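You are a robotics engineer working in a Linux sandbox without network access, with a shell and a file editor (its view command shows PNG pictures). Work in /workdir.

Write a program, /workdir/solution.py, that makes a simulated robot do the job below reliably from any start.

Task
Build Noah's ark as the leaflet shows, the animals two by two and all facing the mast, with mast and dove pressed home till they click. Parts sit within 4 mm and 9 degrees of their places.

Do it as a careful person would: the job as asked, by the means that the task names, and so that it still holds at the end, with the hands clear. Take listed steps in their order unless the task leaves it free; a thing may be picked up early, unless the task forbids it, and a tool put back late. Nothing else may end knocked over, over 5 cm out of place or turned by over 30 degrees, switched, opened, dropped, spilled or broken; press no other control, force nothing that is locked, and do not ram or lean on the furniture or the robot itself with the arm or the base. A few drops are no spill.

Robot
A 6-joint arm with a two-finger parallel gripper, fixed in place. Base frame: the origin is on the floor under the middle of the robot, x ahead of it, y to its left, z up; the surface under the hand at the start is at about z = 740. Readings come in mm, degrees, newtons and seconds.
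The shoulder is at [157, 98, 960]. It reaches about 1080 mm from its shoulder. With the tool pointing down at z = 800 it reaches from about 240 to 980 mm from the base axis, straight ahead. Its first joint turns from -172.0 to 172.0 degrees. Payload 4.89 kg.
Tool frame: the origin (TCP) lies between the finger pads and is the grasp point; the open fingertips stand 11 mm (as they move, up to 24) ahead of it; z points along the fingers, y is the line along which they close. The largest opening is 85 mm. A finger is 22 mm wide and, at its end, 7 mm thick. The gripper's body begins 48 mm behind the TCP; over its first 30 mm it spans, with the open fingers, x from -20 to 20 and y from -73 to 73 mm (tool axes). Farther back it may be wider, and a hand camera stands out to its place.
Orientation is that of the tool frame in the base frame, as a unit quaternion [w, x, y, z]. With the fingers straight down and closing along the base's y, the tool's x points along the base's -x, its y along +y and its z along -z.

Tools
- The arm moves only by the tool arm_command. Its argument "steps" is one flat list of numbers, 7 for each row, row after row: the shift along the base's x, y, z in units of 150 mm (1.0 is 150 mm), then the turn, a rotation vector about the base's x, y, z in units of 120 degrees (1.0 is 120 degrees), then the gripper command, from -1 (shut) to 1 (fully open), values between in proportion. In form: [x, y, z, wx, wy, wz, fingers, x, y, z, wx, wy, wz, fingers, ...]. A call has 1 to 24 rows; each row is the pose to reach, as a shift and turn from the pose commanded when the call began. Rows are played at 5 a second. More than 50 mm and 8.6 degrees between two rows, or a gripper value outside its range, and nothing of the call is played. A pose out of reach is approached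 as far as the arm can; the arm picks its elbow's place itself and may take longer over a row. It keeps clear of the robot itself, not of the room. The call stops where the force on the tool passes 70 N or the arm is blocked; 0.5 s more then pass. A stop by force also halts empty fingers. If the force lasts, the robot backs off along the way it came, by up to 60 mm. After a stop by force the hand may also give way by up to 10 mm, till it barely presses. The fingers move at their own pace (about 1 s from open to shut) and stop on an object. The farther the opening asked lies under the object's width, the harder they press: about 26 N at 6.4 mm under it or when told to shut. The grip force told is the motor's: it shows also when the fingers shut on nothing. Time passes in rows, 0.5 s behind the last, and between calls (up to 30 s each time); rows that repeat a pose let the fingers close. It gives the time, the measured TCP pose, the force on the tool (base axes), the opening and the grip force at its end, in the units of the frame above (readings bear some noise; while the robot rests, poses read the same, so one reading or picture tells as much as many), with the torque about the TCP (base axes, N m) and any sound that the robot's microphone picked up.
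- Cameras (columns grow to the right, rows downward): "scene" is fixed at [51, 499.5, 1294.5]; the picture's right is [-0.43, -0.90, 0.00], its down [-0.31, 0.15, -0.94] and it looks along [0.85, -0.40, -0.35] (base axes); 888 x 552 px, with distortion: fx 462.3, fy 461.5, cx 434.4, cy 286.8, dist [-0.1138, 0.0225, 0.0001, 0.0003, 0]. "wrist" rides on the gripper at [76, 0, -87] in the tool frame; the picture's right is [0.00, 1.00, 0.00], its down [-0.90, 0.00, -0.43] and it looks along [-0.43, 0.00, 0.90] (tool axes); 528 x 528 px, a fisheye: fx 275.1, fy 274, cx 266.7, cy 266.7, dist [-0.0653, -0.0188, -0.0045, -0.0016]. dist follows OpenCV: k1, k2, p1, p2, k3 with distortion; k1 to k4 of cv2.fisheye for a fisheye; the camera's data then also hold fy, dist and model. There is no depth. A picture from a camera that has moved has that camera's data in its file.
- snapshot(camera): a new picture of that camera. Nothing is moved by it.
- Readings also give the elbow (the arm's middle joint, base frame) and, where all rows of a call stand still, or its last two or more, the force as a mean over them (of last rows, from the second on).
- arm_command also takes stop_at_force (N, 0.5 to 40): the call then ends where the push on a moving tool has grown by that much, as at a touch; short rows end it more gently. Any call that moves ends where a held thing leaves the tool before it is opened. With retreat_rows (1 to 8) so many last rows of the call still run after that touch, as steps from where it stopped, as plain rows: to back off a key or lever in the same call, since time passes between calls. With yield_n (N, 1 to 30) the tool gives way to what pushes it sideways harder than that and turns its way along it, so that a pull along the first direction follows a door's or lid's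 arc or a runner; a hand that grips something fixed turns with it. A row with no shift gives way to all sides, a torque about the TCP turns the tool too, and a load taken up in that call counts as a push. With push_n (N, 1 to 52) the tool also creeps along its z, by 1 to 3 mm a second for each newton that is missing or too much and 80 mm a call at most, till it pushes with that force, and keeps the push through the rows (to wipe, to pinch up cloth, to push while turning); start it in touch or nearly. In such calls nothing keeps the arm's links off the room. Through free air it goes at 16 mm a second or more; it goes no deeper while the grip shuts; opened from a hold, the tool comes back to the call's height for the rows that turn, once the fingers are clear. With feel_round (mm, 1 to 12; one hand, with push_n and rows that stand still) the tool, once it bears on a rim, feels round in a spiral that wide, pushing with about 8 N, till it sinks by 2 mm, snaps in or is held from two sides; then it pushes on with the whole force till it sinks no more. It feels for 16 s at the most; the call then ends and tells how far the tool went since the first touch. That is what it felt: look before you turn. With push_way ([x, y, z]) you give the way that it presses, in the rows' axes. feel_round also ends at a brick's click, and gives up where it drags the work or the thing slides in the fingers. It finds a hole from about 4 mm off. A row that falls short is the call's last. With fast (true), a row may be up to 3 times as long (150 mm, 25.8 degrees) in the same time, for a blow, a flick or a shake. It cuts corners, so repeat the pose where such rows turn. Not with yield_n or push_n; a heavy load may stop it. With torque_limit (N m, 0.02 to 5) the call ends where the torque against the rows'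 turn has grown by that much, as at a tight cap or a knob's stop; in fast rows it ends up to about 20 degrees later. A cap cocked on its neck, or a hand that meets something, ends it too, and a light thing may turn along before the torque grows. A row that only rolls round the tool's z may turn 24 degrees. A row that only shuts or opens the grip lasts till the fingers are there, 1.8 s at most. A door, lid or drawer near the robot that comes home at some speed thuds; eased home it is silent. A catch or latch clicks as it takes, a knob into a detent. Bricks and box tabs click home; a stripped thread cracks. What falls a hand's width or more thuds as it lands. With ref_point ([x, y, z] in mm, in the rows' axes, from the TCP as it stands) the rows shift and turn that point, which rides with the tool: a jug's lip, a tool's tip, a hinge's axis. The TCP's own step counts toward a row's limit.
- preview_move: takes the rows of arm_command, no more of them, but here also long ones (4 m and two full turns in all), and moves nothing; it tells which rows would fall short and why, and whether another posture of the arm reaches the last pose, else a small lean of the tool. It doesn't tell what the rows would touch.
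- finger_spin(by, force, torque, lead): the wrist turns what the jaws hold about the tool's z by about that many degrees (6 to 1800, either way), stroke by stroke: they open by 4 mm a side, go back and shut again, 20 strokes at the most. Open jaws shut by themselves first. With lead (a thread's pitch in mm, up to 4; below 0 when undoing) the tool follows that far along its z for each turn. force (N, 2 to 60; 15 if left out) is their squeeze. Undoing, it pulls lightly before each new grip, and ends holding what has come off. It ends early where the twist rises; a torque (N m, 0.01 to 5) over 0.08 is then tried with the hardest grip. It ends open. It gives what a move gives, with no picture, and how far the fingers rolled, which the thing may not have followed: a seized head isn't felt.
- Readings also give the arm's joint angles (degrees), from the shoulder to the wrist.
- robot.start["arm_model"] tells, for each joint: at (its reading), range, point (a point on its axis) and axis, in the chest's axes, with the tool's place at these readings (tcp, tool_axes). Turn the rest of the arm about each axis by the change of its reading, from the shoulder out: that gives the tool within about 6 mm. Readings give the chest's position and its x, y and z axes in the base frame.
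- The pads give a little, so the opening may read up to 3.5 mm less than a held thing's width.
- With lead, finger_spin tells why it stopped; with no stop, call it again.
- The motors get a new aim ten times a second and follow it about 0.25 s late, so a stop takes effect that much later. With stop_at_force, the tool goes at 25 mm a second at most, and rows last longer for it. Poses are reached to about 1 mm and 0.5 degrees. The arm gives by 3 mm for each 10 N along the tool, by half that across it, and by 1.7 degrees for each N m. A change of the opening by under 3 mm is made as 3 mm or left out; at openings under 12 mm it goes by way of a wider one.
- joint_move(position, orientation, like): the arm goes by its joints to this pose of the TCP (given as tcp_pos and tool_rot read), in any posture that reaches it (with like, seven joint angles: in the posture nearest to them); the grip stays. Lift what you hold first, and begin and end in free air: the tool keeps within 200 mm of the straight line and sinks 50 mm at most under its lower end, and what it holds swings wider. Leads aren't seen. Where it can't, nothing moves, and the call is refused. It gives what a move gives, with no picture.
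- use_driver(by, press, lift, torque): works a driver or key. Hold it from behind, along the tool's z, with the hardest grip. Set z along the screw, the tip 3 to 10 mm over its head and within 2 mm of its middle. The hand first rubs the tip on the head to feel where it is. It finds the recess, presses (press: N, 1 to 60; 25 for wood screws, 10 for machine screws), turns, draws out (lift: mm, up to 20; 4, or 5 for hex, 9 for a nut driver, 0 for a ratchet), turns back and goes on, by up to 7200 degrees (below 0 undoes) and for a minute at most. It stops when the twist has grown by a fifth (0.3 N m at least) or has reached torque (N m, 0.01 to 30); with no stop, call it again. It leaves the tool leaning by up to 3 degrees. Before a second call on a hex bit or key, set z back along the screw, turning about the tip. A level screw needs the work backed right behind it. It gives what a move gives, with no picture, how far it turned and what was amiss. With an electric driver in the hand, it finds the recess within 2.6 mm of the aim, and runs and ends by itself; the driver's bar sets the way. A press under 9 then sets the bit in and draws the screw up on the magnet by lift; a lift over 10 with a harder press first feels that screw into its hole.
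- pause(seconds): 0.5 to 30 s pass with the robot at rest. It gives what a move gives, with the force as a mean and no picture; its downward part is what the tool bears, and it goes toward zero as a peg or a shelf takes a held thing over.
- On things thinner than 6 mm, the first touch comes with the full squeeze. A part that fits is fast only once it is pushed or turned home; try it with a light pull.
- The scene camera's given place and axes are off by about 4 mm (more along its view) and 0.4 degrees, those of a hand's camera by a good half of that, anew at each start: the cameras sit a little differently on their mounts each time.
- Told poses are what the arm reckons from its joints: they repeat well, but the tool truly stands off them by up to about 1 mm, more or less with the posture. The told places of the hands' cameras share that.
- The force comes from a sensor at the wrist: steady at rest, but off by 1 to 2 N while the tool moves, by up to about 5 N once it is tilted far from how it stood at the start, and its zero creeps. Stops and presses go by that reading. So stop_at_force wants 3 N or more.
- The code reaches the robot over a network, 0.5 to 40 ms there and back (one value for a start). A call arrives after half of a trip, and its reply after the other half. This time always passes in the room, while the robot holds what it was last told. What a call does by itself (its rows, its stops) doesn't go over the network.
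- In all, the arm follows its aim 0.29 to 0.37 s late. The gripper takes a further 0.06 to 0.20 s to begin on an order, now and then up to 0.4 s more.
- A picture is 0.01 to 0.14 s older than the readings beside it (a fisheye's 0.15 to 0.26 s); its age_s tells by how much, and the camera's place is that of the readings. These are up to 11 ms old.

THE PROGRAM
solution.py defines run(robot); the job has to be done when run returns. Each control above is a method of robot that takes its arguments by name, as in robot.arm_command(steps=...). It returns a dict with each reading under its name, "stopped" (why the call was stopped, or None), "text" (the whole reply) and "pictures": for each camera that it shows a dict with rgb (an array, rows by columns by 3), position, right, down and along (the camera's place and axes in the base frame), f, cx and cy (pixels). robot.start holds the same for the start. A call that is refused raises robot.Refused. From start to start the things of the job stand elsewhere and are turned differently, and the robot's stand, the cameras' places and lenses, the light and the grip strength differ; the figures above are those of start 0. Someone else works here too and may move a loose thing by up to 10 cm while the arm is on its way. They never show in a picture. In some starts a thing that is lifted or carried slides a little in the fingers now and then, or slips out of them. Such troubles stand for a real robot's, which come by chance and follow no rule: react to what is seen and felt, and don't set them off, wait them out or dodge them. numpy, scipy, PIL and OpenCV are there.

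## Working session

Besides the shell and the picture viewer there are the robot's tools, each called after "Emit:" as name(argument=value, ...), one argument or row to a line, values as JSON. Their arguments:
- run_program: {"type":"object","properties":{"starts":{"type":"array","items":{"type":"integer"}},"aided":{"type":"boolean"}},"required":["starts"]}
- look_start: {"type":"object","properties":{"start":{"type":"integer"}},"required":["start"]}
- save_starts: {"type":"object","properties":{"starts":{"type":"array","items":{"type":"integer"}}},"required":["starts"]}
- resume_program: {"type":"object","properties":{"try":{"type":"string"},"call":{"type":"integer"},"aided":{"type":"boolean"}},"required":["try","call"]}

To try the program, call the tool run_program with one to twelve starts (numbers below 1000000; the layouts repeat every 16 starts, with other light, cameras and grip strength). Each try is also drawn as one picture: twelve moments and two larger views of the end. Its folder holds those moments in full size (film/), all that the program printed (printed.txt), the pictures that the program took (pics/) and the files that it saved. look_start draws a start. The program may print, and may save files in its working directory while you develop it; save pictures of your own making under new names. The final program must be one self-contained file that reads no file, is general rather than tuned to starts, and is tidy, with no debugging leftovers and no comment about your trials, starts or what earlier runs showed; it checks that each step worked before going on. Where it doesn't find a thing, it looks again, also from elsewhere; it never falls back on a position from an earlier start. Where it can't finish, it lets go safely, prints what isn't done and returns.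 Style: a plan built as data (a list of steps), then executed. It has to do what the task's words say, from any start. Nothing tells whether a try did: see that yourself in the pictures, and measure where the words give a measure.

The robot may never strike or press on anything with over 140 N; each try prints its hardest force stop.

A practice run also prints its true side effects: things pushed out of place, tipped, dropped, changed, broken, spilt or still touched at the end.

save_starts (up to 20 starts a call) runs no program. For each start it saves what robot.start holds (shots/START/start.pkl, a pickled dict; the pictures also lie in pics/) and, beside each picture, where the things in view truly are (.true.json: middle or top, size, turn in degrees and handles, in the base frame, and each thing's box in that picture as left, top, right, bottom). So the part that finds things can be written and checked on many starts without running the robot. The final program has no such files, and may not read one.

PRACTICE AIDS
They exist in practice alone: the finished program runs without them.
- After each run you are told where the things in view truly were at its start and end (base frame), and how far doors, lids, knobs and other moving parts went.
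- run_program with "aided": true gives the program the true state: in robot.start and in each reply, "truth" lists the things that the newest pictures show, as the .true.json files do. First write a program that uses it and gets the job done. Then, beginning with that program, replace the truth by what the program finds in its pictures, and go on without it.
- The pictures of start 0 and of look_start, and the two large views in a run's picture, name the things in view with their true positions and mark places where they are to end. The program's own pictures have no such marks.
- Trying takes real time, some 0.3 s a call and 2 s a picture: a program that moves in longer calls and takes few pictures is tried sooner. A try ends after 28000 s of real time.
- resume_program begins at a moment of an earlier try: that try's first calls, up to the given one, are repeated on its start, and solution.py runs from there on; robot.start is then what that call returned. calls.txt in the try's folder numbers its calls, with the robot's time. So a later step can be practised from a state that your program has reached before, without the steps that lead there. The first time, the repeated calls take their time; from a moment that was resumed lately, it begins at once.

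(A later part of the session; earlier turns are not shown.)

```bash
cd /workdir && cat src/30_vision.py src/35_scene.py
```

```text
# ---------------------------------------------------------------- seeing

# A paint is a mean and a spread of redness, blueness and brightness, as View.tints gives them.
PAINTS = {"table": ((0, 0, -0.1), (0.03, 0.025, 0.35)),
          "pale": ((0.13, -0.1, -0.1), (0.03, 0.028, 0.45)),
          "wood": ((0.28, -0.39, -0.1), (0.06, 0.07, 0.45)),
          "lit wood": ((0.1, -0.28, 0.2), (0.06, 0.055, 0.12)),
          "floor": ((0.235, -0.21, -0.05), (0.03, 0.025, 0.3)),
          "orange": ((0.69, -0.68, -0.45), (0.1, 0.12, 0.35)),
          "yellow": ((0.3, -1.15, -0.3), (0.06, 0.22, 0.3)),
          "blue": ((-0.37, 0.42, -0.75), (0.09, 0.1, 0.3)),
          "purple": ((0.46, 0.54, -0.75), (0.1, 0.12, 0.3)),
          "red": ((1.15, -0.07, -0.45), (0.18, 0.06, 0.3)),
          "teal": ((-0.58, -0.18, -0.5), (0.15, 0.05, 0.35)),
          "green": ((-0.55, -0.63, -0.45), (0.1, 0.09, 0.3)),
          "black": ((0.18, -0.14, -1.7), (0.08, 0.08, 0.35))}
WOOD = ("wood", "lit wood")
COATS = {"hull": WOOD, "rack": WOOD, "stand": WOOD, "gable": WOOD, "mast": WOOD, "board": ("pale", "floor"),
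         "elephant": ("pale",), "sheep": ("pale",), "dove": ("pale",), "lion": ("orange",), "giraffe": ("yellow",),
         "blue doll": ("blue",), "purple doll": ("purple",), "wall": ("teal",), "roof": ("red",), "ring": ("green",),
         "rainbow": ("red", "orange", "yellow", "green", "blue", "purple")}


def sample(image, pixels, interpolation=cv2.INTER_LINEAR):
    pixels = np.float32(pixels)
    return cv2.remap(image, pixels[..., 0], pixels[..., 1], interpolation)


class View:
    """A wrist picture with the tool's pose at that moment."""

    def __init__(self, picture, reading, gap):
        self.rgb, self.lens, self.gap = np.asarray(picture["rgb"]), Lens(picture), gap
        self.told = shift(*picture["position"])
        axes = np.array([picture["right"], picture["down"], picture["along"]])
        self.told[:3, :3] = Rotation.from_matrix(axes.T).as_matrix()
        self.reading, self.tool, self.pose = reading, reading, self.told
        self.hand = hand_shape(round(gap))

    def project(self, points):
        return self.lens.project(apply(inverse(self.pose), points))

    def framed(self, pixels):
        return np.linalg.norm(pixels - self.lens.centre, axis=-1) < 0.46 * len(self.rgb)

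    @cached_property
    def smooth(self):
        return cv2.GaussianBlur(np.float32(self.rgb), (0, 0), 0.6)

    @cached_property
    def tints(self):
        """Each pixel's redness, blueness and brightness on a log scale, counted from the table's."""
        red, green, blue = np.log(self.smooth + 12).transpose(2, 0, 1)
        tints = np.dstack([red - green, blue - green, np.log(self.smooth.mean(2) + 12)])
        some = tints[::3, ::3].reshape(-1, 3)
        table = np.float32([-0.15, 0.1, 5.1])
        for width in (0.13, 0.08, 0.05):
            near = (np.linalg.norm(some[:, :2] - table[:2], axis=1) < width) & (some[:, 2] > 4.4)
            table = np.median(some[near], axis=0) if near.sum() > 20 else table
        return tints - table

    @cached_property
    def paints(self):
        """For each paint, how likely each pixel shows it (0 to 255)."""
        tints, odds = self.tints, {}
        for name, (mean, spread) in PAINTS.items():
            far = (tints - np.float32(mean)) ** 2 @ np.float32(spread) ** -2
            odds[name] = float(np.prod(spread)) ** -0.5 / (1 + far / 7) ** 5
        odds["pale"] += np.float32(300) * ((self.smooth[..., 0] > 240) & (self.smooth[..., 2] > 228))
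        total = sum(odds.values()) + 0.02
        return {name: np.uint8(255 * odd / total) for name, odd in odds.items()}

    def likeness(self, paints):
        return sum(np.float32(self.paints[paint]) for paint in paints) / 255

    def ground(self, coat):
        """How likely each pixel shows the table or a wooden top rather than a thing of this coat."""
        return self.likeness(["table"]) + (coat != WOOD) * 0.3 * self.likeness(WOOD)

    def draw(self, shape, pose, corner=(0, 0), size=None):
        """A shape's silhouette in a window of the picture."""
        mask = np.zeros(self.rgb.shape[:2] if size is None else (size[1], size[0]), np.uint8)
        pixels = np.int32((self.project(apply(pose, shape.rims)) - corner) * 16)
        sight = apply(inverse(pose), self.pose[:3, 3]) - shape.rims[shape.rim_starts[:-1]]
        for face in np.flatnonzero((sight * shape.normals).sum(1) > 0):
            cv2.fillPoly(mask, [pixels[shape.rim_starts[face]:shape.rim_starts[face + 1]]], 1, shift=4)
        return mask

    @cached_property
    def open(self):
        """The pixels that show the room rather than the hand."""
        free = 1 - cv2.dilate(self.draw(self.hand, self.tool), np.ones((3, 3), np.uint8))
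        return free * self.framed(np.indices(free.shape).T)


def seen_edges(view, shape, pose, others=()):
    """The shape's edge points that nothing hides, with their pixels, outward normals and which are outline."""
    eye = view.pose[:3, 3]
    at, way, outline = shape.edges_from(apply(inverse(pose), eye))
    points = apply(pose, at)
    pixels = view.project(points)
    keep = view.framed(pixels)
    for solid, place in ((shape, pose), (view.hand, view.tool), *others):
        back = inverse(place)
        keep[keep] = ~solid.hides(apply(back, eye), apply(back, points[keep]))
    along = view.project(apply(pose, at + 0.1 * way)) - pixels
    keep &= np.linalg.norm(along, axis=1) * np.linalg.norm(points - eye, axis=1) > 0.03 * view.lens.focal[0]
    return at[keep], pixels[keep], unit(along[keep])[:, ::-1] * [-1, 1], outline[keep]


class Match:
    """Where a view shows a shape's edges, searched within some pixels of where a pose puts them."""

    def __init__(self, view, shape, pose, reach, paints=(), others=()):
        at, pixels, normals, outline = seen_edges(view, shape, pose, others)
        self.view, self.at, self.normals, self.outline = view, at, normals, outline
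        self.pixels, self.weights = pixels, np.zeros(len(at))
        if not len(at):
            return
        steps = np.arange(-reach - 2, reach + 2.1, 0.5)
        lines = pixels[:, None] + normals[:, None] * steps[:, None]
        beside = normals[:, None, ::-1] * [-0.8, 0.8]
        colours = sum(sample(view.smooth, lines + beside * side, cv2.INTER_CUBIC) for side in (-1, 0, 1)).clip(1) / 3
        slope = np.linalg.norm(colours[:, 4:-2] - colours[:, 2:-4], axis=2)
        steps, height = steps[4:-4], slope[:, 1:-1]
        merit = ((height >= slope[:, 2:]) & (height > slope[:, :-2]) & (height > 5)) * np.sqrt(height)
        merit = merit * np.exp(-(steps / reach) ** 2)
        if paints:
            like = sample(view.likeness(paints), lines)
            merit[outline] *= (0.4 + (like[:, :-8] - like[:, 8:]).clip(-0.2))[outline]
        i, j = np.arange(len(at)), merit.argmax(1)
        before, peak, after = slope[i, j], slope[i, j + 1], slope[i, j + 2]
        found = steps[j] + (0.25 * (before - after) / (before - 2 * peak + after - 1e-6)).clip(-0.5, 0.5)
        # Edges between two colours are drawn more sharply than edges between light and shade.
        coloured = (np.linalg.norm(unit(colours[i, j]) - unit(colours[i, j + 8]), axis=1) / 0.06 - 0.5).clip(0, 1)
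        self.pixels = pixels + normals * found[:, None] + np.outer(1 - coloured, [0.15, 0.4])
        self.weights = (merit[i, j] > 0) * (0.35 + 0.65 * coloured)
        inner, outer = colours[i, j].sum(1), colours[i, j + 8].sum(1)
        self.glare = (inner - outer) / (inner + outer)

    def errors(self, pose, swell=(0, 0), camera=None):
        relative = inverse(self.view.pose if camera is None else camera) @ pose
        return ((self.view.lens.project(apply(relative, self.at)) - self.pixels) * self.normals).sum(1) + swell[0] * self.outline + swell[1] * self.glare


def agreement(matches, pose, swell):
    """The share of the edges that lie where a pose puts them."""
    return float(np.concatenate([(abs(m.errors(pose, swell)) < 1) & (m.weights > 0) for m in matches]).mean())


def solve(errors, values, spread, tolerance):
    """Least squares that discounts outliers and keeps each value within about its spread of zero."""
    stiffness = (0.8 / np.maximum(spread, 1e-4)) ** 2
    for _ in range(3):
        error = errors(values)
        slopes = np.array([(errors(values + step) - error) / 1e-3 for step in np.eye(len(values)) * 1e-3])
        weighted = slopes / (1 + (error / tolerance) ** 2)
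        values = values - np.linalg.solve(weighted @ slopes.T + np.diag(stiffness), weighted @ error + stiffness * values)
    return values


def fit(name, pose, views, freedom, others=(), reaches=(5, 3, 2), frame=None):
    """The pose that best explains the edges, and the share of the edges that it explains.

    Freedom tells how far it may shift and turn in a frame, by default the base's axes at the thing's middle.
    """
    frame = shift(*apply(pose, shape_of(name).middle)) if frame is None else frame
    relative, values = inverse(frame) @ pose, np.zeros(8)
    for reach in reaches:
        matches = [Match(view, shape_of(name), pose, reach, COATS[name], others) for view in views]
        matches = [match for match in matches if match.weights.any()]
        if not matches:
            return pose, 0.0

        def errors(v):
            trial = frame @ nudge(v[:6]) @ relative
            return np.concatenate([match.errors(trial, v[6:]) * match.weights for match in matches])

        values = solve(errors, values, np.r_[freedom, 0.3, 1], reach / 5)
        pose = frame @ nudge(values[:6]) @ relative
    fit.last = values
    return pose, agreement(matches, pose, values[6:])


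def eyes(view, doll):
    """How clearly a view shows a doll's two eyes, and the turn about its axis at which they are."""
    angles, heights = np.meshgrid(np.radians(np.arange(0, 360, 3)), np.arange(41.5, 46, 0.5))
    outward = np.dstack([np.cos(angles), np.sin(angles), 0 * angles])
    points = apply(doll, 9 * outward + heights[..., None] * [0, 0, 1])
    light = sample(view.tints[..., 2], view.project(points), cv2.INTER_CUBIC)
    facing = (outward @ doll[:3, :3].T * unit(view.pose[:3, 3] - points)).sum(2) > 0.2
    dark = (np.minimum(np.roll(light, 5, 1), np.roll(light, -5, 1)) - light).clip(0) * facing
    pair = np.sqrt(np.roll(dark, 7, 1) * np.roll(dark, -7, 1)).max(0)
    return float(pair.max()), 3.0 * pair.argmax()


class Eye:
    """The wrist camera, and how it truly sits on the tool."""

    def __init__(self):
        self.told_mount = self.mount = self.offset = None

    def place(self, view):
        if self.mount is not None:
            view.tool = shift(*-self.offset) @ view.told @ inverse(self.told_mount)
            view.tool[:3, 3] += 0.35 * (view.reading[:3, 3] - view.tool[:3, 3])
            view.pose = view.tool @ self.mount
        return view

    def calibrate(self, views, hull):
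        """Fits the camera's mount and the hull's pose to views from several sides; gives what fit gives."""
        system = np.concatenate([np.c_[view.reading[:3, :3], np.eye(3)] for view in views] + [0.1 * np.eye(6)[3:]])
        gaps = np.concatenate([view.told[:3, 3] - view.reading[:3, 3] for view in views] + [np.zeros(3)])
        arm, self.offset = np.linalg.lstsq(system, gaps, rcond=None)[0].reshape(2, 3)
        self.told_mount = self.mount = shift(*arm)
        turns = Rotation.from_matrix([(inverse(view.reading) @ view.told)[:3, :3] for view in views])
        self.told_mount[:3, :3] = turns.mean().as_matrix()
        values = np.zeros(14)
        for reach in (14, 10, 6, 3, 2, 2):
            matches = [Match(self.place(view), shape_of("hull"), hull @ nudge(values[6:12]), reach, COATS["hull"]) for view in views]

            def errors(v):
                mount, pose = self.told_mount @ nudge(v[:6]), hull @ nudge(v[6:12])
                return np.concatenate([m.errors(pose, v[12:], m.view.tool @ mount) * m.weights for m in matches])

            values = solve(errors, values, [3, 3, 5, 1, 1, 1, 20, 20, 0, 0.1, 0.1, 5, 0.3, 1], reach / 5)
            self.mount = self.told_mount @ nudge(values[:6])
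        self.last = values
        for view in views:
            self.place(view)
        hull = hull @ nudge(values[6:12])
        return hull, agreement(matches, hull, values[12:])


# ---------------------------------------------------------------- what stands where

@dataclass(eq=False)
class Thing:
    name: str
    pose: np.ndarray
    holder: "Thing" = None
    faced: bool = False
    turned: bool = False

    @property
    def shape(self):
        return shape_of(self.name)

    @property
    def middle(self):
        return apply(self.pose, self.shape.middle)

    def covers(self, point, margin=8.0):
        point = apply(inverse(self.pose), point)
        return bool((point > self.shape.low - margin).all() and (point < self.shape.high + margin).all())


class Scene:
    """The things on the table as the pictures have shown them."""

    CELL = 5.0
    CORNER = np.array([-100.0, -1100.0])
    GRID = np.indices((300, 460)).T * CELL + CORNER
    SLIDING = (9, 9, 0.05, 0, 0, 9)
    TUMBLED = (6, 6, 4, 9, 9, 12)

    def __init__(self):
        self.things, self.table, self.level = [], None, TABLE_Z

    def named(self, name):
        return [thing for thing in self.things if thing.name == name]

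    def solids(self, *without):
        return [(thing.shape, thing.pose) for thing in self.things if thing not in without and thing.name != "board"]

    def move(self, thing, pose):
        """Moves a thing together with all that it holds."""
        change, thing.pose = pose @ inverse(thing.pose), pose
        for other in self.things:
            if other.holder is thing:
                self.move(other, change @ other.pose)

    def mosaic(self, views, images, height):
        """The mean of the images as seen on a level plane, from above."""
        points = np.dstack([self.GRID, np.full(self.GRID.shape[:2], self.level + height)])
        total, weight = 0, 0.02
        for view, image in zip(views, images):
            pixels = view.project(points)
            share = sample(view.open, pixels) * (250 / np.linalg.norm(points - view.pose[:3, 3], axis=2)) ** 2
            total, weight = total + sample(image, pixels) * share, weight + share
        return np.float32(total / weight)

    def cells(self, points):
        """The cells under the convex hull of some points."""
        mask = np.zeros(self.GRID.shape[:2], np.uint8)
        outline = cv2.convexHull(np.int32((points[:, :2] - self.CORNER) / self.CELL * 16))
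        return cv2.fillConvexPoly(mask, outline, 1, shift=4)

    def find_table(self, views):
        bare = np.uint8(self.mosaic(views, [view.likeness(["table"]) for view in views], 0) > 0.6)
        count, labels = cv2.connectedComponents(cv2.morphologyEx(bare, cv2.MORPH_OPEN, np.ones((3, 3))))
        if count > 1:
            top = self.GRID[labels == np.bincount(labels.ravel())[1:].argmax() + 1]
            outline = cv2.boxPoints(cv2.minAreaRect(np.float32(top)))
            self.table = Shape(prism(outline, 2, self.level - 20, self.level), spacing=60)

    def find_flat(self, name, views, yaws):
        """The pose at which a broad thing's level top best stands out from the table, or None."""
        shape = shape_of(name)
        height = 0 if name == "board" else shape.high[2]
        outline = rectangle(0, 15, 420, 30) if name == "board" else shape.corners[:, :2]
        seen = self.mosaic(views, [view.likeness(COATS[name]) - view.likeness(["table"]) for view in views], height)
        seen *= self.cells(self.table.corners)
        for thing in self.things if name != "hull" else ():
            seen *= 1 - self.cells(apply(thing.pose, thing.shape.corners))
        best, found, half = 0.42, None, int(np.linalg.norm(outline, axis=1).max() / self.CELL) + 7
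        for yaw in yaws:
            inside = np.zeros((2 * half + 1,) * 2, np.float32)
            corners = (outline @ turn(z=yaw)[:2, :2].T) / self.CELL + half
            cv2.fillConvexPoly(inside, cv2.convexHull(np.int32(corners * 16)), 1, shift=4)
            border = cv2.dilate(inside, np.ones((9, 9))) - cv2.dilate(inside, np.ones((3, 3)))
            if name == "board":
                border *= (np.indices(inside.shape).T - half) @ turn(z=yaw)[:2, 1] < 5
            within, without = (cv2.filter2D(seen, -1, mask / mask.sum()) for mask in (inside, border))
            score = np.sqrt(within.clip(0) * (-without).clip(0))
            _, top, _, (column, row) = cv2.minMaxLoc(score)
            if top > best:
                best, found = top, shift(*self.GRID[row, column], self.level) @ turn(z=yaw)
        log("flat", name, best)
        return found

    def evidence(self, view, coat):
        """Per pixel: 1 where a coat shows that no known thing explains, -1 where the ground shows."""
        like = cv2.morphologyEx(view.likeness(coat), cv2.MORPH_OPEN, np.ones((3, 3)))
        if set(coat) & {"pale", "wood"}:
            like *= view.draw(self.table, np.eye(4))
        for thing in self.things:
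            if set(COATS[thing.name]) & set(coat) or thing.name in ROUND:
                like *= 1 - cv2.dilate(view.draw(thing.shape, thing.pose), np.ones((3, 3)))
        return like - view.ground(coat)

    def peaks(self, views, images, heights, where):
        """Points among the given cells at which most views show the evidence."""
        seen = np.array([cv2.GaussianBlur(self.mosaic(views, images, height), (0, 0), 0.7) for height in heights])
        seen *= where
        while seen.max() > 0.12:
            layer, row, column = np.unravel_index(seen.argmax(), seen.shape)
            yield np.r_[self.GRID[row, column], self.level + heights[layer]]
            seen[:, np.linalg.norm(self.GRID - self.GRID[row, column], axis=2) < 32] = 0

    @staticmethod
    def best_views(views, point, count=5):
        """The nearest views that show a point, from different sides."""
        pixels = [view.project(point + 12 * np.r_[np.eye(3), -np.eye(3)]) for view in views]
        worth = {view: sample(view.open, at[None]).mean() ** 2 / np.linalg.norm(view.pose[:3, 3] - point)
                 for view, at in zip(views, pixels)}
        chosen = []
        while len(chosen) < count and max(worth.values()) > 1 / 900:
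            chosen.append(max(worth, key=worth.get))
            way = unit(chosen[-1].pose[:3, 3] - point)
            worth = {view: value * min(1, 2.5 * np.linalg.norm(unit(view.pose[:3, 3] - point) - way))
                     for view, value in worth.items()}
        return chosen

    @staticmethod
    def slide(shape, pose, images, span):
        """Slides a pose over the table to where its silhouettes cover the most evidence; gives that sum too."""
        offsets = np.dstack([np.indices((21, 21)).T * span / 10 - span, np.zeros((21, 21))])
        middle, total = apply(pose, shape.middle), 0
        for view, image in images.items():
            scale = view.lens.focal[0] / np.linalg.norm(view.pose[:3, 3] - middle)
            half, room = int(shape.radius * scale * 1.15) + 2, int(span * scale * 1.5) + 2
            centre = view.project(middle)
            mask = view.draw(shape, pose, centre.round() - half, (2 * half + 1,) * 2)
            window = sample(image, np.indices((2 * (half + room) + 1,) * 2).T + centre.round() - half - room)
            covered = cv2.matchTemplate(window, np.float32(mask), cv2.TM_CCORR)
            total = total + sample(covered, view.project(middle + offsets) - centre + room) / scale
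        return total.max(), shift(*offsets[np.unravel_index(total.argmax(), total.shape)]) @ pose

    def guesses(self, name, point, images, fallen):
        """The likeliest poses of a part near a point."""
        shape, tries, poses = shape_of(name), [], []
        for rest in rests_of(name)[:None if fallen else 1]:
            upright = abs(rest[2, 2]) > 0.99
            turns = 15 if upright and name in ROUND else 180 if upright and name in REVERSIBLE else 360
            for yaw in range(0, turns, 15):
                pose = shift(*point[:2], self.floor_at(point)) @ turn(z=yaw) @ rest
                tries.append(self.slide(shape, pose, images, max(20.0, shape.radius * 0.7)))
        for _, pose in sorted(tries, key=lambda pair: -pair[0]):
            if len(poses) < (7 if fallen else 3) and all(apart(pose, other)[1] > 40 for other in poses):
                poses.append(self.slide(shape, pose, images, 8.0)[1])
        return poses

    def judge(self, name, pose, images, fallen):
        """A guess fitted to the pictures: how well it explains them (0 to 1), and the thing."""
        shape, views = shape_of(name), list(images)
        freedom, reaches = (self.TUMBLED, (8, 6, 4, 3, 2)) if fallen else (self.SLIDING, (6, 4, 2))
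        pose, share = fit(name, pose, views, freedom, self.solids(), reaches)
        for rest in rests_of(name) if fallen else ():
            settled = self.settled(name, pose, rest)
            if max(apart(settled, unrolled(name, pose))) < 12:
                settled, fair = fit(name, settled, views, self.SLIDING, self.solids(), (3, 2))
                if fair + 0.08 > share:
                    pose, share = settled, fair + 0.08
        quality = (share + self.overlap(shape, pose, images)) / 2
        if COATS[name] == ("pale",):
            shades = np.concatenate([view.tints[view.draw(shape, pose) * images[view] > 0.5, 2] for view in views])
            whiteness = (shades + 0.12).sum() / (len(shades) + 1)
            quality -= np.clip(whiteness if name == "elephant" else -whiteness, 0, 0.12)
        return quality, Thing(name, unrolled(name, pose))

    def settled(self, name, pose, rest):
        """The pose in which a part lies squarely in one of its rests that is nearest to a pose."""
        middle = apply(pose, shape_of(name).middle)
        return shift(*middle[:2], self.floor_at(middle)) @ turn(z=yaw_of(unrolled(name, pose) @ inverse(rest))) @ rest

    @staticmethod
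    def overlap(shape, pose, images):
        """How well the silhouettes agree with the evidence in and round them (0 to 1)."""
        right, wrong = 0.0, 1.0
        for view, image in images.items():
            mask = view.draw(shape, pose)
            inside, around = image[(mask & view.open) > 0], image[cv2.dilate(mask, np.ones((17, 17))) > mask]
            right += inside.clip(0).sum()
            wrong += around.clip(0).sum() - inside.clip(None, 0).sum() + 0.15 * (1 - abs(inside)).sum()
        return right / (right + wrong)

    def floor_at(self, point):
        """The height of the table, or of the broad thing on it, under a point."""
        for thing in self.named("hull") + self.named("rack"):
            outline = cv2.convexHull(np.float32(apply(thing.pose, thing.shape.corners)[:, :2]))
            top = thing.pose[2, 3] + thing.shape.high[2]
            if point[2] > top - 12 and cv2.pointPolygonTest(outline, tuple(map(float, point[:2])), False) > 0:
                return top
        return self.level

    def find_parts(self, names, views, fallen=False, seats=()):
        """Adds those of the named parts that the views show standing about, or also lying about or in their seats."""
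        where = self.cells(self.table.corners)
        for thing in self.named("board"):
            where &= 1 - self.cells(apply(thing.pose, thing.shape.corners))
        for coat in sorted({COATS[name] for name in names}, key=lambda coat: (coat == ("pale",), coat)):
            wanted = [name for name in names if COATS[name] == coat]
            images = {view: self.evidence(view, coat) * view.open for view in views}

            def near(point):
                return {view: images[view] for view in self.best_views(views, point)}

            heights = [8, 25, DECK + 8, DECK + 25] if fallen else [min(shape_of(name).middle[2] for name in wanted)]
            found = [self.judge(seat.name, seat.pose, near(seat.middle), True)
                     for seat in seats if seat.name in wanted and near(seat.middle)]
            for point in islice(self.peaks(views, list(images.values()), heights, where), len(wanted) + 4):
                chosen = near(point)
                if chosen and not any(quality > 0.78 and thing.covers(point) for quality, thing in found):
                    found += [self.judge(name, pose, chosen, fallen)
                              for name in sorted(set(wanted)) for pose in self.guesses(name, point, chosen, fallen)]
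            added = []
            for quality, thing in sorted(found, key=lambda pair: -pair[0]):
                alone = all(np.linalg.norm(thing.middle - other.middle) > 22 for other in added)
                if quality > 0.6 and alone and thing.name in wanted:
                    log("  found", thing.name, thing.middle, yaw_of(thing.pose), thing.pose[2, :3], quality)
                    wanted.remove(thing.name)
                    added.append(thing)
            self.things += added

    def find_stowed(self, holder_name, names, views):
        """Adds the rack or the stand, unless it is known, and those of the named parts that stand in it."""
        if not self.named(holder_name):
            pose = self.find_flat(holder_name, views, range(0, 180, 4))
            if pose is None:
                return
            pose, share = fit(holder_name, pose, self.best_views(views, pose[:3, 3]), self.SLIDING, reaches=(8, 4, 2))
            log("holder", holder_name, pose[:3, 3], share)
            if share < 0.4:
                return
            ends = [pose @ turn(z=spin) for spin in (0, 180)]
            self.things.append(Thing(holder_name, max(ends, key=lambda end: self._rainbow_at(end, views))))
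        holder, names = self.named(holder_name)[0], list(names)
        for name, y in STOWED[holder_name]:
            part = Thing(name, holder.pose @ shift(0, y, STOWED_AT), holder)
            if name in names and all(np.linalg.norm(part.middle - other.middle) > 20 for other in self.named(name)):
                close = self.best_views(views, part.middle)
                part.pose, share = fit(name, part.pose, close, (2, 1, 0.3, 0.5, 0.3, 1), self.solids(), (3, 2), part.pose)
                log("  stowed", name, share)
                if share > 0.45:
                    names.remove(name)
                    self.things.append(part)

    @staticmethod
    def _rainbow_at(rack, views):
        pose = rack @ shift(0, dict(STOWED["rack"])["rainbow"], STOWED_AT)
        return sum((view.draw(shape_of("rainbow"), pose) * view.likeness(COATS["rainbow"])).sum() for view in views)

    def find_boards(self, views, yaw):
        for _ in range(3):
            pose = self.find_flat("board", views, yaw + np.arange(-20, 21, 2))
            if pose is None:
                return
            self.things.append(Thing("board", pose))

    def remove(self, thing):
        """Forgets a thing and all that it holds."""
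        self.things.remove(thing)
        for other in [other for other in self.things if other.holder is thing]:
            self.remove(other)

    def gone(self, view):
        """The things in whose place a view shows the bare table."""
        bare, gone = view.likeness(["table"]), []
        for thing in self.things:
            if thing.holder is None and thing.name != "board":
                mask = view.draw(thing.shape, thing.pose)
                if bare[(mask & view.open) > 0].sum() > max(0.35 * mask.sum(), 150):
                    gone.append(thing)
        return gone
```

```bash
cd /workdir && cat src/40_arm.py src/50_plan.py
```

```text
# ---------------------------------------------------------------- the arm

class Trouble(Exception):
    """A step did not go as it should."""


class Hopeless(Trouble):
    """Trying the step again would not help."""


def hand_at(point, yaw, lean=0.0):
    """The tool pointing down at a point; the camera looks toward the yaw, and a lean tips the fingers that way."""
    return shift(*point) @ turn(z=yaw) @ turn(y=180 - lean)


class Kinematics:
    """The arm's links, in the elbow-up posture in which it starts."""

    LOW = np.array([-165, -60, 12, 15, 25, -170])
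    HIGH = np.array([165, 108, 150, 205, 155, 170])

    def __init__(self, start):
        model = start["arm_model"]
        points = np.array(model["point"]) + start["chest position"]
        tcp = np.array(model["tcp"]) + start["chest position"]
        across = np.array(model["axis"][1])
        self.root = points[0]
        self.upper, self.fore = (np.linalg.norm(np.cross(points[b] - points[a], across)) for a, b in ((1, 3), (3, 4)))
        self.link = abs((points[6] - points[5]) @ model["axis"][5])
        self.side = (points[5] - points[0]) @ across
        self.hand = (tcp - points[5]) @ model["axis"][6]

    def frames(self, q):
        """The poses of the elbow, the first wrist joint and the tool."""
        elbow = shift(*self.root) @ turn(z=q[0]) @ turn(y=q[1]) @ shift(z=self.upper) @ turn(y=q[2])
        wrist = elbow @ shift(z=self.fore) @ turn(y=-q[3])
        tool = wrist @ shift(self.link, self.side) @ turn(x=90 - q[4]) @ turn(z=-q[5]) @ shift(z=-self.hand)
        return elbow, wrist, tool @ turn(y=180)

    def joints(self, tool, slack=0):
        """The joint angles for a tool pose, or None where they pass their limits by more than the slack."""
        centre = tool[:3, 3] - self.hand * tool[:3, 2] - self.root
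        radius = np.hypot(centre[0], centre[1])
        if radius < self.side + 100:
            return None
        pan = np.degrees(np.arctan2(centre[1], centre[0]) - np.arcsin(self.side / radius))
        back = turn(z=-pan)[:3, :3]
        centre, axes = back @ centre, back @ tool[:3, :3]
        pitch = np.arctan2(axes[0, 2], -axes[2, 2])
        x, z = centre[0] - self.link * np.cos(pitch), centre[2] - self.link * np.sin(pitch)
        cosine = (x * x + z * z - self.upper ** 2 - self.fore ** 2) / (2 * self.upper * self.fore)
        if abs(cosine) > 1:
            return None
        bend = np.arccos(cosine)
        lean = np.arctan2(x, z) - np.arctan2(self.fore * np.sin(bend), self.upper + self.fore * cosine)
        link = np.array([np.cos(pitch), 0, np.sin(pitch)]) @ axes
        q = np.r_[pan, np.degrees([lean, bend, lean + bend + pitch, np.arccos(axes[1, 2]),
                                   np.arctan2(link[1], -link[0])])]
        return q if (q >= self.LOW - slack).all() and (q <= self.HIGH + slack).all() else None


class Arm:
    """Plays tool poses on the robot and keeps track of the commanded pose."""

    OPEN = 85.0

    def __init__(self, robot):
        self.robot, self.links = robot, Kinematics(robot.start)
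        self.reply, self.opening, self.catches = robot.start, self.OPEN, 0
        self.pose = self.measured

    @property
    def measured(self):
        pose = shift(*self.reply["tcp_pos"])
        pose[:3, :3] = Rotation.from_quat(np.roll(self.reply["tool_rot"], -1)).as_matrix()
        return pose

    @property
    def gap(self):
        return self.reply["finger_gap"]

    @property
    def force(self):
        return np.array(self.reply.get("mean force", self.reply["wrist_force"]))

    def note(self, reply):
        """Keeps a reply, and counts the catches that have been heard to take and not to let go again."""
        self.reply, heard = reply, str(reply.get("heard"))
        self.catches = max(self.catches + heard.count("snap") + heard.count("click") - heard.count("pop"), 0)
        if reply.get("heard"): log("   heard", heard, self.catches)

    def line(self, goal, step=40.0, start=None):
        """Rows along a straight line."""
        start = self.pose if start is None else start
        way, spin = goal[:3, 3] - start[:3, 3], turn_between(start, goal)
        count = int(max(np.linalg.norm(way) / step, np.linalg.norm(spin) / 8)) + 1
        return [shift(*(start[:3, 3] + way * part)) @ turn(*(spin * part)) @ shift(*-start[:3, 3]) @ start
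                for part in np.arange(1, count + 1) / count]

    def play(self, poses, opening=None, **options):
        """Runs through the poses; gives why the arm stopped early, or None."""
        self.opening = self.opening if opening is None else float(np.clip(opening, 0, self.OPEN))
        for first in range(0, len(poses), 24):
            rows, origin = poses[first:first + 24], self.pose
            steps = [[*(pose[:3, 3] - origin[:3, 3]) / 150, *turn_between(origin, pose) / 120,
                      2 * self.opening / self.OPEN - 1] for pose in rows]
            try:
                self.note(self.robot.arm_command(steps=np.ravel(steps).tolist(), **options))
            except self.robot.Refused as refusal:
                raise Trouble(str(refusal)) from refusal
            self._follow(rows[-1])
            if self.reply["stopped"]:
                return self.reply["stopped"]
        return None

    def _follow(self, aim):
        measured = self.measured
        distance, angle = apart(aim, measured)
        trust = 1.0 if distance > 2 or angle > 1 else 0.2
        self.pose = turn(*turn_between(aim, measured) * trust) @ aim
        self.pose[:3, 3] = aim[:3, 3] + (measured[:3, 3] - aim[:3, 3]) * trust

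    def move(self, goal, step=40.0, opening=None, **options):
        return self.play(self.line(goal, step), opening, **options)

    def feel(self, goal, force=4.0, step=4.0):
        """Lines up over a goal and goes down to it until something is touched; tells whether that happened."""
        self.pose = self.measured
        above = shift(z=self.pose[2, 3] - goal[2, 3]) @ goal
        return bool(self.play(self.line(above, step) + self.line(goal, step, above), stop_at_force=force))

    def press(self, force):
        """Pushes straight down with a force while giving way to the sides, and then eases off."""
        for push in (force, 1.5):
            self.play([self.pose] * 9, push_n=push, push_way=[0, 0, -1], yield_n=max(push / 9, 1))
            log("   pushed", push, self.reply["wrist_force"], self.measured[:3, 3], self.reply["stopped"])

    def grip(self, opening):
        self.play([self.pose], opening)

    def rest(self):
        self.note(self.robot.pause(seconds=0.5))


# ---------------------------------------------------------------- grasps and ways

# For each part: its width in the fingers, how far down it the fingertips may go, and the places along it to grip.
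GRIPS = {"lion": (14, 14, (0, -11, 11)), "elephant": (14, 16, (0, -11, 11)), "sheep": (14, 14, (0, -11, 11)),
         "giraffe": (14, 33, (2,)), "dove": (12, 18, (0,)), "gable": (6, 36, (0,)), "wall": (6, 20, (0, -32, 32)),
         "roof": (10, 36.5, (0, -20, 20, -40, 40)), "rainbow": (8, 100, (0,)), "blue doll": (20.5, 16, (0,)),
         "purple doll": (20.5, 16, (0,)), "mast": (12, 57, (0,)), "ring": (31, 3.5, (0,))}
# To turn a fallen part: points to pinch, each with the line along which the fingers close and the width there.
X, Y, Z = np.eye(3)
PINCHES = {"lion": [((0.2, 0, 38), X, 43.5), ((0, 0, 28), Y, 14), ((8, 0, 23.7), Z, 47.5)],
           "elephant": [((0.4, 0, 31), X, 43), ((0, 0, 30), Y, 14), ((2, 0, 24), Z, 48)],
           "sheep": [((1.4, 0, 31), X, 40), ((0, 0, 26), Y, 14), ((-2, 0, 19.4), Z, 38.7)],
           "giraffe": [((-2.6, 0, 37), X, 30), ((2, 0, 39), Y, 14), ((10, 0, 58), Y, 14)],
           "dove": [((0.2, 0, 25), X, 36), ((0, 0, 26), Y, 12), ((0, 0, 3), X, 19)],
           "gable": [((0, 0, 32), X, 76), ((0, 0, 48), Y, 6), ((0, 0, 36.9), Z, 73.8)],
           "wall": [((x, 0, 19.5), Z, 39) for x in (0, -20, 20)] + [((x, 0, 29), Y, 6) for x in (0, -35, 35)],
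           "roof": [((x, 0, 45), Y, 10) for x in (0, -40, 40)]
                   + [((x, 32 * side, 11.3), (0, 0.62 * side, 0.78), 4) for x in (0, -40, 40) for side in (-1, 1)],
           "rainbow": [((x, 0, z), X, 21) for x in (-45.5, 45.5) for z in (58, 30)] + [((0, 0, 113.5), Z, 21)],
           "blue doll": [((0, 0, 22), Y, 20.5)], "purple doll": [((0, 0, 22), Y, 20.5)],
           "mast": [((0, 0, z), Y, 12) for z in (70, 45)] + [((0, 0, 100), Y, 8)],
           "ring": [((0, 0, 10), turn(z=spin)[1, :3], 31) for spin in range(0, 180, 30)]}
LEANS = (0, 12, -12, 25, -25, 38, -38, 50, -50)
PICK_ROOM, RELEASE_ROOM = 12.0, 8.0


@dataclass(eq=False)
class Grasp:
    """Tool poses in a part's axes: once it is held, and before the shutting fingers have squared it up."""
    tool: np.ndarray
    approach: np.ndarray
    width: float
    opening: float
    cost: float
    exact: bool = True


def clearance(tool, boxes, points):
    """The least distance, up to 25, from points to boxes that ride with the tool."""
    local = np.float32(apply(inverse(tool), points))
    local = local[((local > boxes[:, 0].min(0) - 25) & (local < boxes[:, 1].max(0) + 25)).all(1)][:, None]
    outside = np.maximum(np.float32(boxes[:, 0]) - local, local - np.float32(boxes[:, 1])).clip(0)
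    return float(np.sqrt((outside ** 2).sum(2).min(initial=25 ** 2)))


def lowest(tool, boxes):
    return tool[2, 3] + np.minimum(boxes[:, 0] * tool[2, :3], boxes[:, 1] * tool[2, :3]).sum(1).min()


@lru_cache(None)
def grasps_of(name):
    """The ways to hold an upright part; the best first."""
    width, floor, places = GRIPS[name]
    back, grasps = shift(z=10 - fingertip(width)), []
    for x, yaw, lean in product(places, range(0, 360, 15 if name in ROUND else 180), LEANS):
        pinch = x, 0, floor + 10 * np.cos(np.radians(lean)) + 11 * np.sin(np.radians(abs(lean)))
        tool, cost = hand_at(pinch, yaw, lean) @ back, abs(x - places[0]) / 8 + abs(lean) / 8
        if clearance(tool, hand_boxes(width)[-3:], shape_of(name).skin) > 1:
            grasps.append(Grasp(tool, tool, width, width + PICK_ROOM, cost))
            for skew in (-25, 25) if name not in ROUND and abs(lean) > 30 else ():
                grasps.append(Grasp(tool, hand_at(pinch, yaw + skew, lean) @ back, width, width + 42, cost + 10, False))
    return sorted(grasps, key=lambda grasp: grasp.cost)


@lru_cache(None)
def turning_grasps(name, *ups):
    """The ways to hold a part that keep the fingers off the table whichever of some sides is up; the best first."""
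    shape, grasps = shape_of(name), []
    floors = [np.array([[*up, -(shape.corners @ up).min()]] * 3) for up in ups]
    for (point, line, width), sign, roll in product(PINCHES[name], (1, -1), range(0, 360, 9)):
        pinch, boxes = shift(*point), hand_boxes(width)
        pinch[:3, :3] = Rotation.align_vectors(np.multiply(line, sign), Y)[0].as_matrix() @ turn(y=roll)[:3, :3]
        lean = np.degrees(np.arccos((-np.array(ups) @ pinch[:3, 2]).min().clip(-1, 1)))
        for bite, side in product((11, 8, 6, 4, 3, 2, 1.3), (0, 1, -1)) if lean < 60 else ():
            tool = pinch @ shift(side * (11 - bite), 0, bite - fingertip(width))
            if min(lowest(floor @ tool, boxes) for floor in floors) > 1.1:
                if clearance(tool, np.delete(boxes, [0, 1, 5, 6], 0), shape.skin) > 0.4:
                    cost = lean / 8 + 9 / bite + np.linalg.norm(point - shape.middle) / 15
                    grasps.append(Grasp(tool, tool, width, min(width + PICK_ROOM, Arm.OPEN), cost, False))
                    for skew in (-25, 25) if name not in ROUND and width < 15 and lean > 30 else ():
                        askew = shift(*point) @ turn(*skew * np.array(ups[0])) @ shift(*np.negative(point)) @ tool
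                        grasps.append(Grasp(tool, askew, width, width + 42, cost + 10, False))
                    break
    return sorted(grasps, key=lambda grasp: grasp.cost)


def grasps_between(name, start, end):
    """The ways to take a part from one pose and put it on the table in another."""
    if tilt_of(start) < 30 and tilt_of(end) < 1:
        return grasps_of(name)
    return turning_grasps(name, *(tuple(pose[2, :3].round(3)) for pose in (start, end)))


@lru_cache(None)
def ways_up(name):
    """A part's rests in rows: upright, those from which one move stands it up, and those that take two."""
    rows, left = [rests_of(name)[:1]], rests_of(name)[1:]
    for _ in range(2):
        near = [any(grasps_between(name, rest, other) for other in rows[-1]) for rest in left]
        rows.append([rest for rest, is_near in zip(left, near) if is_near])
        left = [rest for rest, is_near in zip(left, near) if not is_near]
    return rows


def hover(name, pose, tool):
    """The pose straight above a tool pose at which the fingertips are clear of a part."""
    top = apply(pose, shape_of(name).corners)[:, 2].max()
    return shift(z=max(top + 12 - lowest(tool, hand_boxes(12)[:2]), 40)) @ tool


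class Planner:
    """Finds grasps for a part, and ways, that keep clear of everything else in the scene."""

    def __init__(self, scene, links, part=None, without=None):
        self.scene, self.links, self.part = scene, links, part
        skins = [apply(thing.pose, thing.shape.skin) for thing in scene.things if thing not in (part, without)]
        self.points = np.concatenate(skins + [np.zeros((1, 3))])

    def access(self, pose, relative, opening):
        """The cost of coming straight down to a tool pose given in the part's axes; infinite where it can't be."""
        tool, boxes = pose @ relative, hand_boxes(opening)
        above = hover(self.part.name, pose, tool)
        if any(self.links.joints(end) is None for end in (tool, shift(z=25) @ above)):
            return np.inf
        if lowest(tool, boxes) < self.scene.level + 1 or lowest(tool, boxes[4:]) < self.scene.level + 6:
            return np.inf
        points = self.points[self.points[:, 2] > lowest(tool, boxes) - 1.5]
        points = points[np.linalg.norm(points[:, :2] - apply(tool, (0, 0, -90))[:2], axis=1) < 220]
        least = 25
        for z in np.linspace(0, above[2, 3] - tool[2, 3], 4):
            least = min(least, clearance(shift(z=z) @ tool, boxes, points))
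            if least < 1.5:
                return np.inf
        return max(20 / least - 2, 0)

    def best(self, start, goals, grasps, limit=np.inf):
        """The cheapest way to take the part from a pose to one of the goals: cost, grasp and goal."""
        choice = limit, None, None
        for grasp in grasps:
            if grasp.cost + 0.5 >= choice[0]:
                break
            first = grasp.cost + self.access(start, grasp.approach, grasp.opening)
            for goal in goals:
                if first + 0.5 < choice[0]:
                    cost = first + self.access(goal, grasp.tool, grasp.width + RELEASE_ROOM)
                    choice = (cost, grasp, goal) if cost < choice[0] else choice
        return choice

    def free_spots(self, rest, *near):
        """Places on the table with room for the part to rest, those handy to some poses first; each in many turns."""
        scene, size = self.scene, np.linalg.norm(apply(rest, self.part.shape.corners)[:, :2], axis=1).max()
        free = cv2.erode(scene.cells(scene.table.corners), np.ones((17, 17)))
        for thing in scene.things:
            free &= 1 - scene.cells(apply(thing.pose, thing.shape.corners))
        room = cv2.distanceTransform(free, cv2.DIST_L2, 5) * scene.CELL - size
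        way = sum(np.linalg.norm(scene.GRID - pose[:2, 3], axis=2) for pose in near)
        reach = np.linalg.norm(scene.GRID - self.links.root[:2], axis=2)
        cost = np.where(room > 8, way - 8 * room.clip(0, 40) + 2 * (abs(reach - 620) - 120).clip(0), np.inf)
        for _ in range(6):
            if cost.min() < np.inf:
                spot = scene.GRID[np.unravel_index(cost.argmin(), cost.shape)]
                yield [shift(*spot, scene.level) @ turn(z=yaw) @ rest for yaw in range(0, 360, 30)]
                cost[np.linalg.norm(scene.GRID - spot, axis=2) < 70] = np.inf

    def usable(self, pose, grasps):
        return [grasp for grasp in grasps if self.access(pose, grasp.approach, grasp.opening) < np.inf]

    def next_move(self, goals):
        """A grasp and a goal for the part; where no grasp serves both, a free spot from which to grasp it anew."""
        name, start, rows = self.part.name, self.part.pose, ways_up(self.part.name)
        exact = [grasp for grasp in grasps_of(name) if grasp.exact]
        direct, grasp, goal = self.best(start, goals, exact if tilt_of(start) < 30 else [])
        choice = direct - 16, grasp, goal
        for row, rest in ((row, rest) for row, rests in enumerate(rows) for rest in rests):
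            grasps = self.usable(start, exact if self.part.holder else grasps_between(name, start, rest)) if choice[0] > 0 else []
            for spots in self.free_spots(rest, start, *goals[:1]) if grasps else ():
                for spot in spots:
                    there, grasp, _ = self.best(start, [spot], grasps, choice[0])
                    if grasp and row:
                        later = [grasp for other in rows[row - 1] for grasp in grasps_between(name, rest, other)]
                        onward = self.best(spot, [spot], sorted(later, key=lambda grasp: grasp.cost), choice[0] - there)
                    else:
                        onward = self.best(spot, goals, exact, choice[0] - there) if grasp and goals else (0, grasp)
                    if onward[1]:
                        choice = there + onward[0], grasp, spot
                if choice[1]:
                    break
            if choice[1] or tilt_of(start) < 30:
                break
        return choice[1:]

    def across(self, start, goal, straight=True, step=45.0):
        """Rows that turn the joints evenly; with straight, the TCP keeps to a line. None if out of reach."""
        ends = [self.links.joints(pose, slack=4) for pose in (start, goal)]
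        if ends[0] is None or ends[1] is None:
            return None
        count = int(max(apart(start, goal)[0] / step, apart(start, goal)[1] / 8)) + 1
        while True:
            rows = [start] + [self.links.frames(q)[2] for q in np.linspace(*ends, count + 1)[1:-1]] + [goal]
            if straight:
                rows = [shift(*(point - row[:3, 3])) @ row
                        for row, point in zip(rows, np.linspace(start[:3, 3], goal[:3, 3], count + 1))]
            if (np.array([apart(*pair) for pair in zip(rows, rows[1:])]) < (46, 8.1)).all():
                return rows[1:] if all(self.links.joints(row, slack=4) is not None for row in rows) else None
            count += 1 + count // 8

    def raised(self, pose, z):
        """A pose taken up to a height, with the fingers tipped outward if the arm needs that to reach."""
        top, (x, y) = shift(z=z - pose[2, 3]) @ pose, unit(pose[:2, 3] - self.links.root[:2])
        for lean in range(0, 30, 4):
            top[:3, :3] = (turn(y * lean, -x * lean) @ pose)[:3, :3]
            if self.links.joints(top, slack=2) is not None:
                break
        return top

    def clear(self, rows, boxes, margins):
        points = self.points[self.points[:, 2] > min(lowest(row, boxes) for row in rows) - 25]
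        return all(min(clearance(row, boxes, points), lowest(row, boxes) - self.scene.level) > margin
                   for row, margin in zip(rows, margins))

    def way(self, start, goal, boxes):
        """The lowest clear way from one pose to another: the rows up, across and down."""
        high = max(start[2, 3], goal[2, 3])
        for margin, z, straight in product((16, 5), np.arange(high, max(high, TABLE_Z + 380) + 1, 15), (True, False)):
            first, last = self.raised(start, z), self.raised(goal, z)
            legs = [self.across(start, first, step=30), self.across(first, last, straight), self.across(last, goal, step=25)]
            if any(leg is None for leg in legs):
                continue
            rows = [first] + legs[1]
            rows += [shift(*(a[:3, 3] - b[:3, 3]) / 2) @ b for a, b in zip(rows, rows[1:])]
            margins = [min(margin, *(1 + 0.4 * sum(apart(row, end)) for end in (start, goal, first, last)))
                       for row in rows]
            if self.clear(rows, boxes, margins):
                return legs
        raise Trouble("there is no clear way")
```

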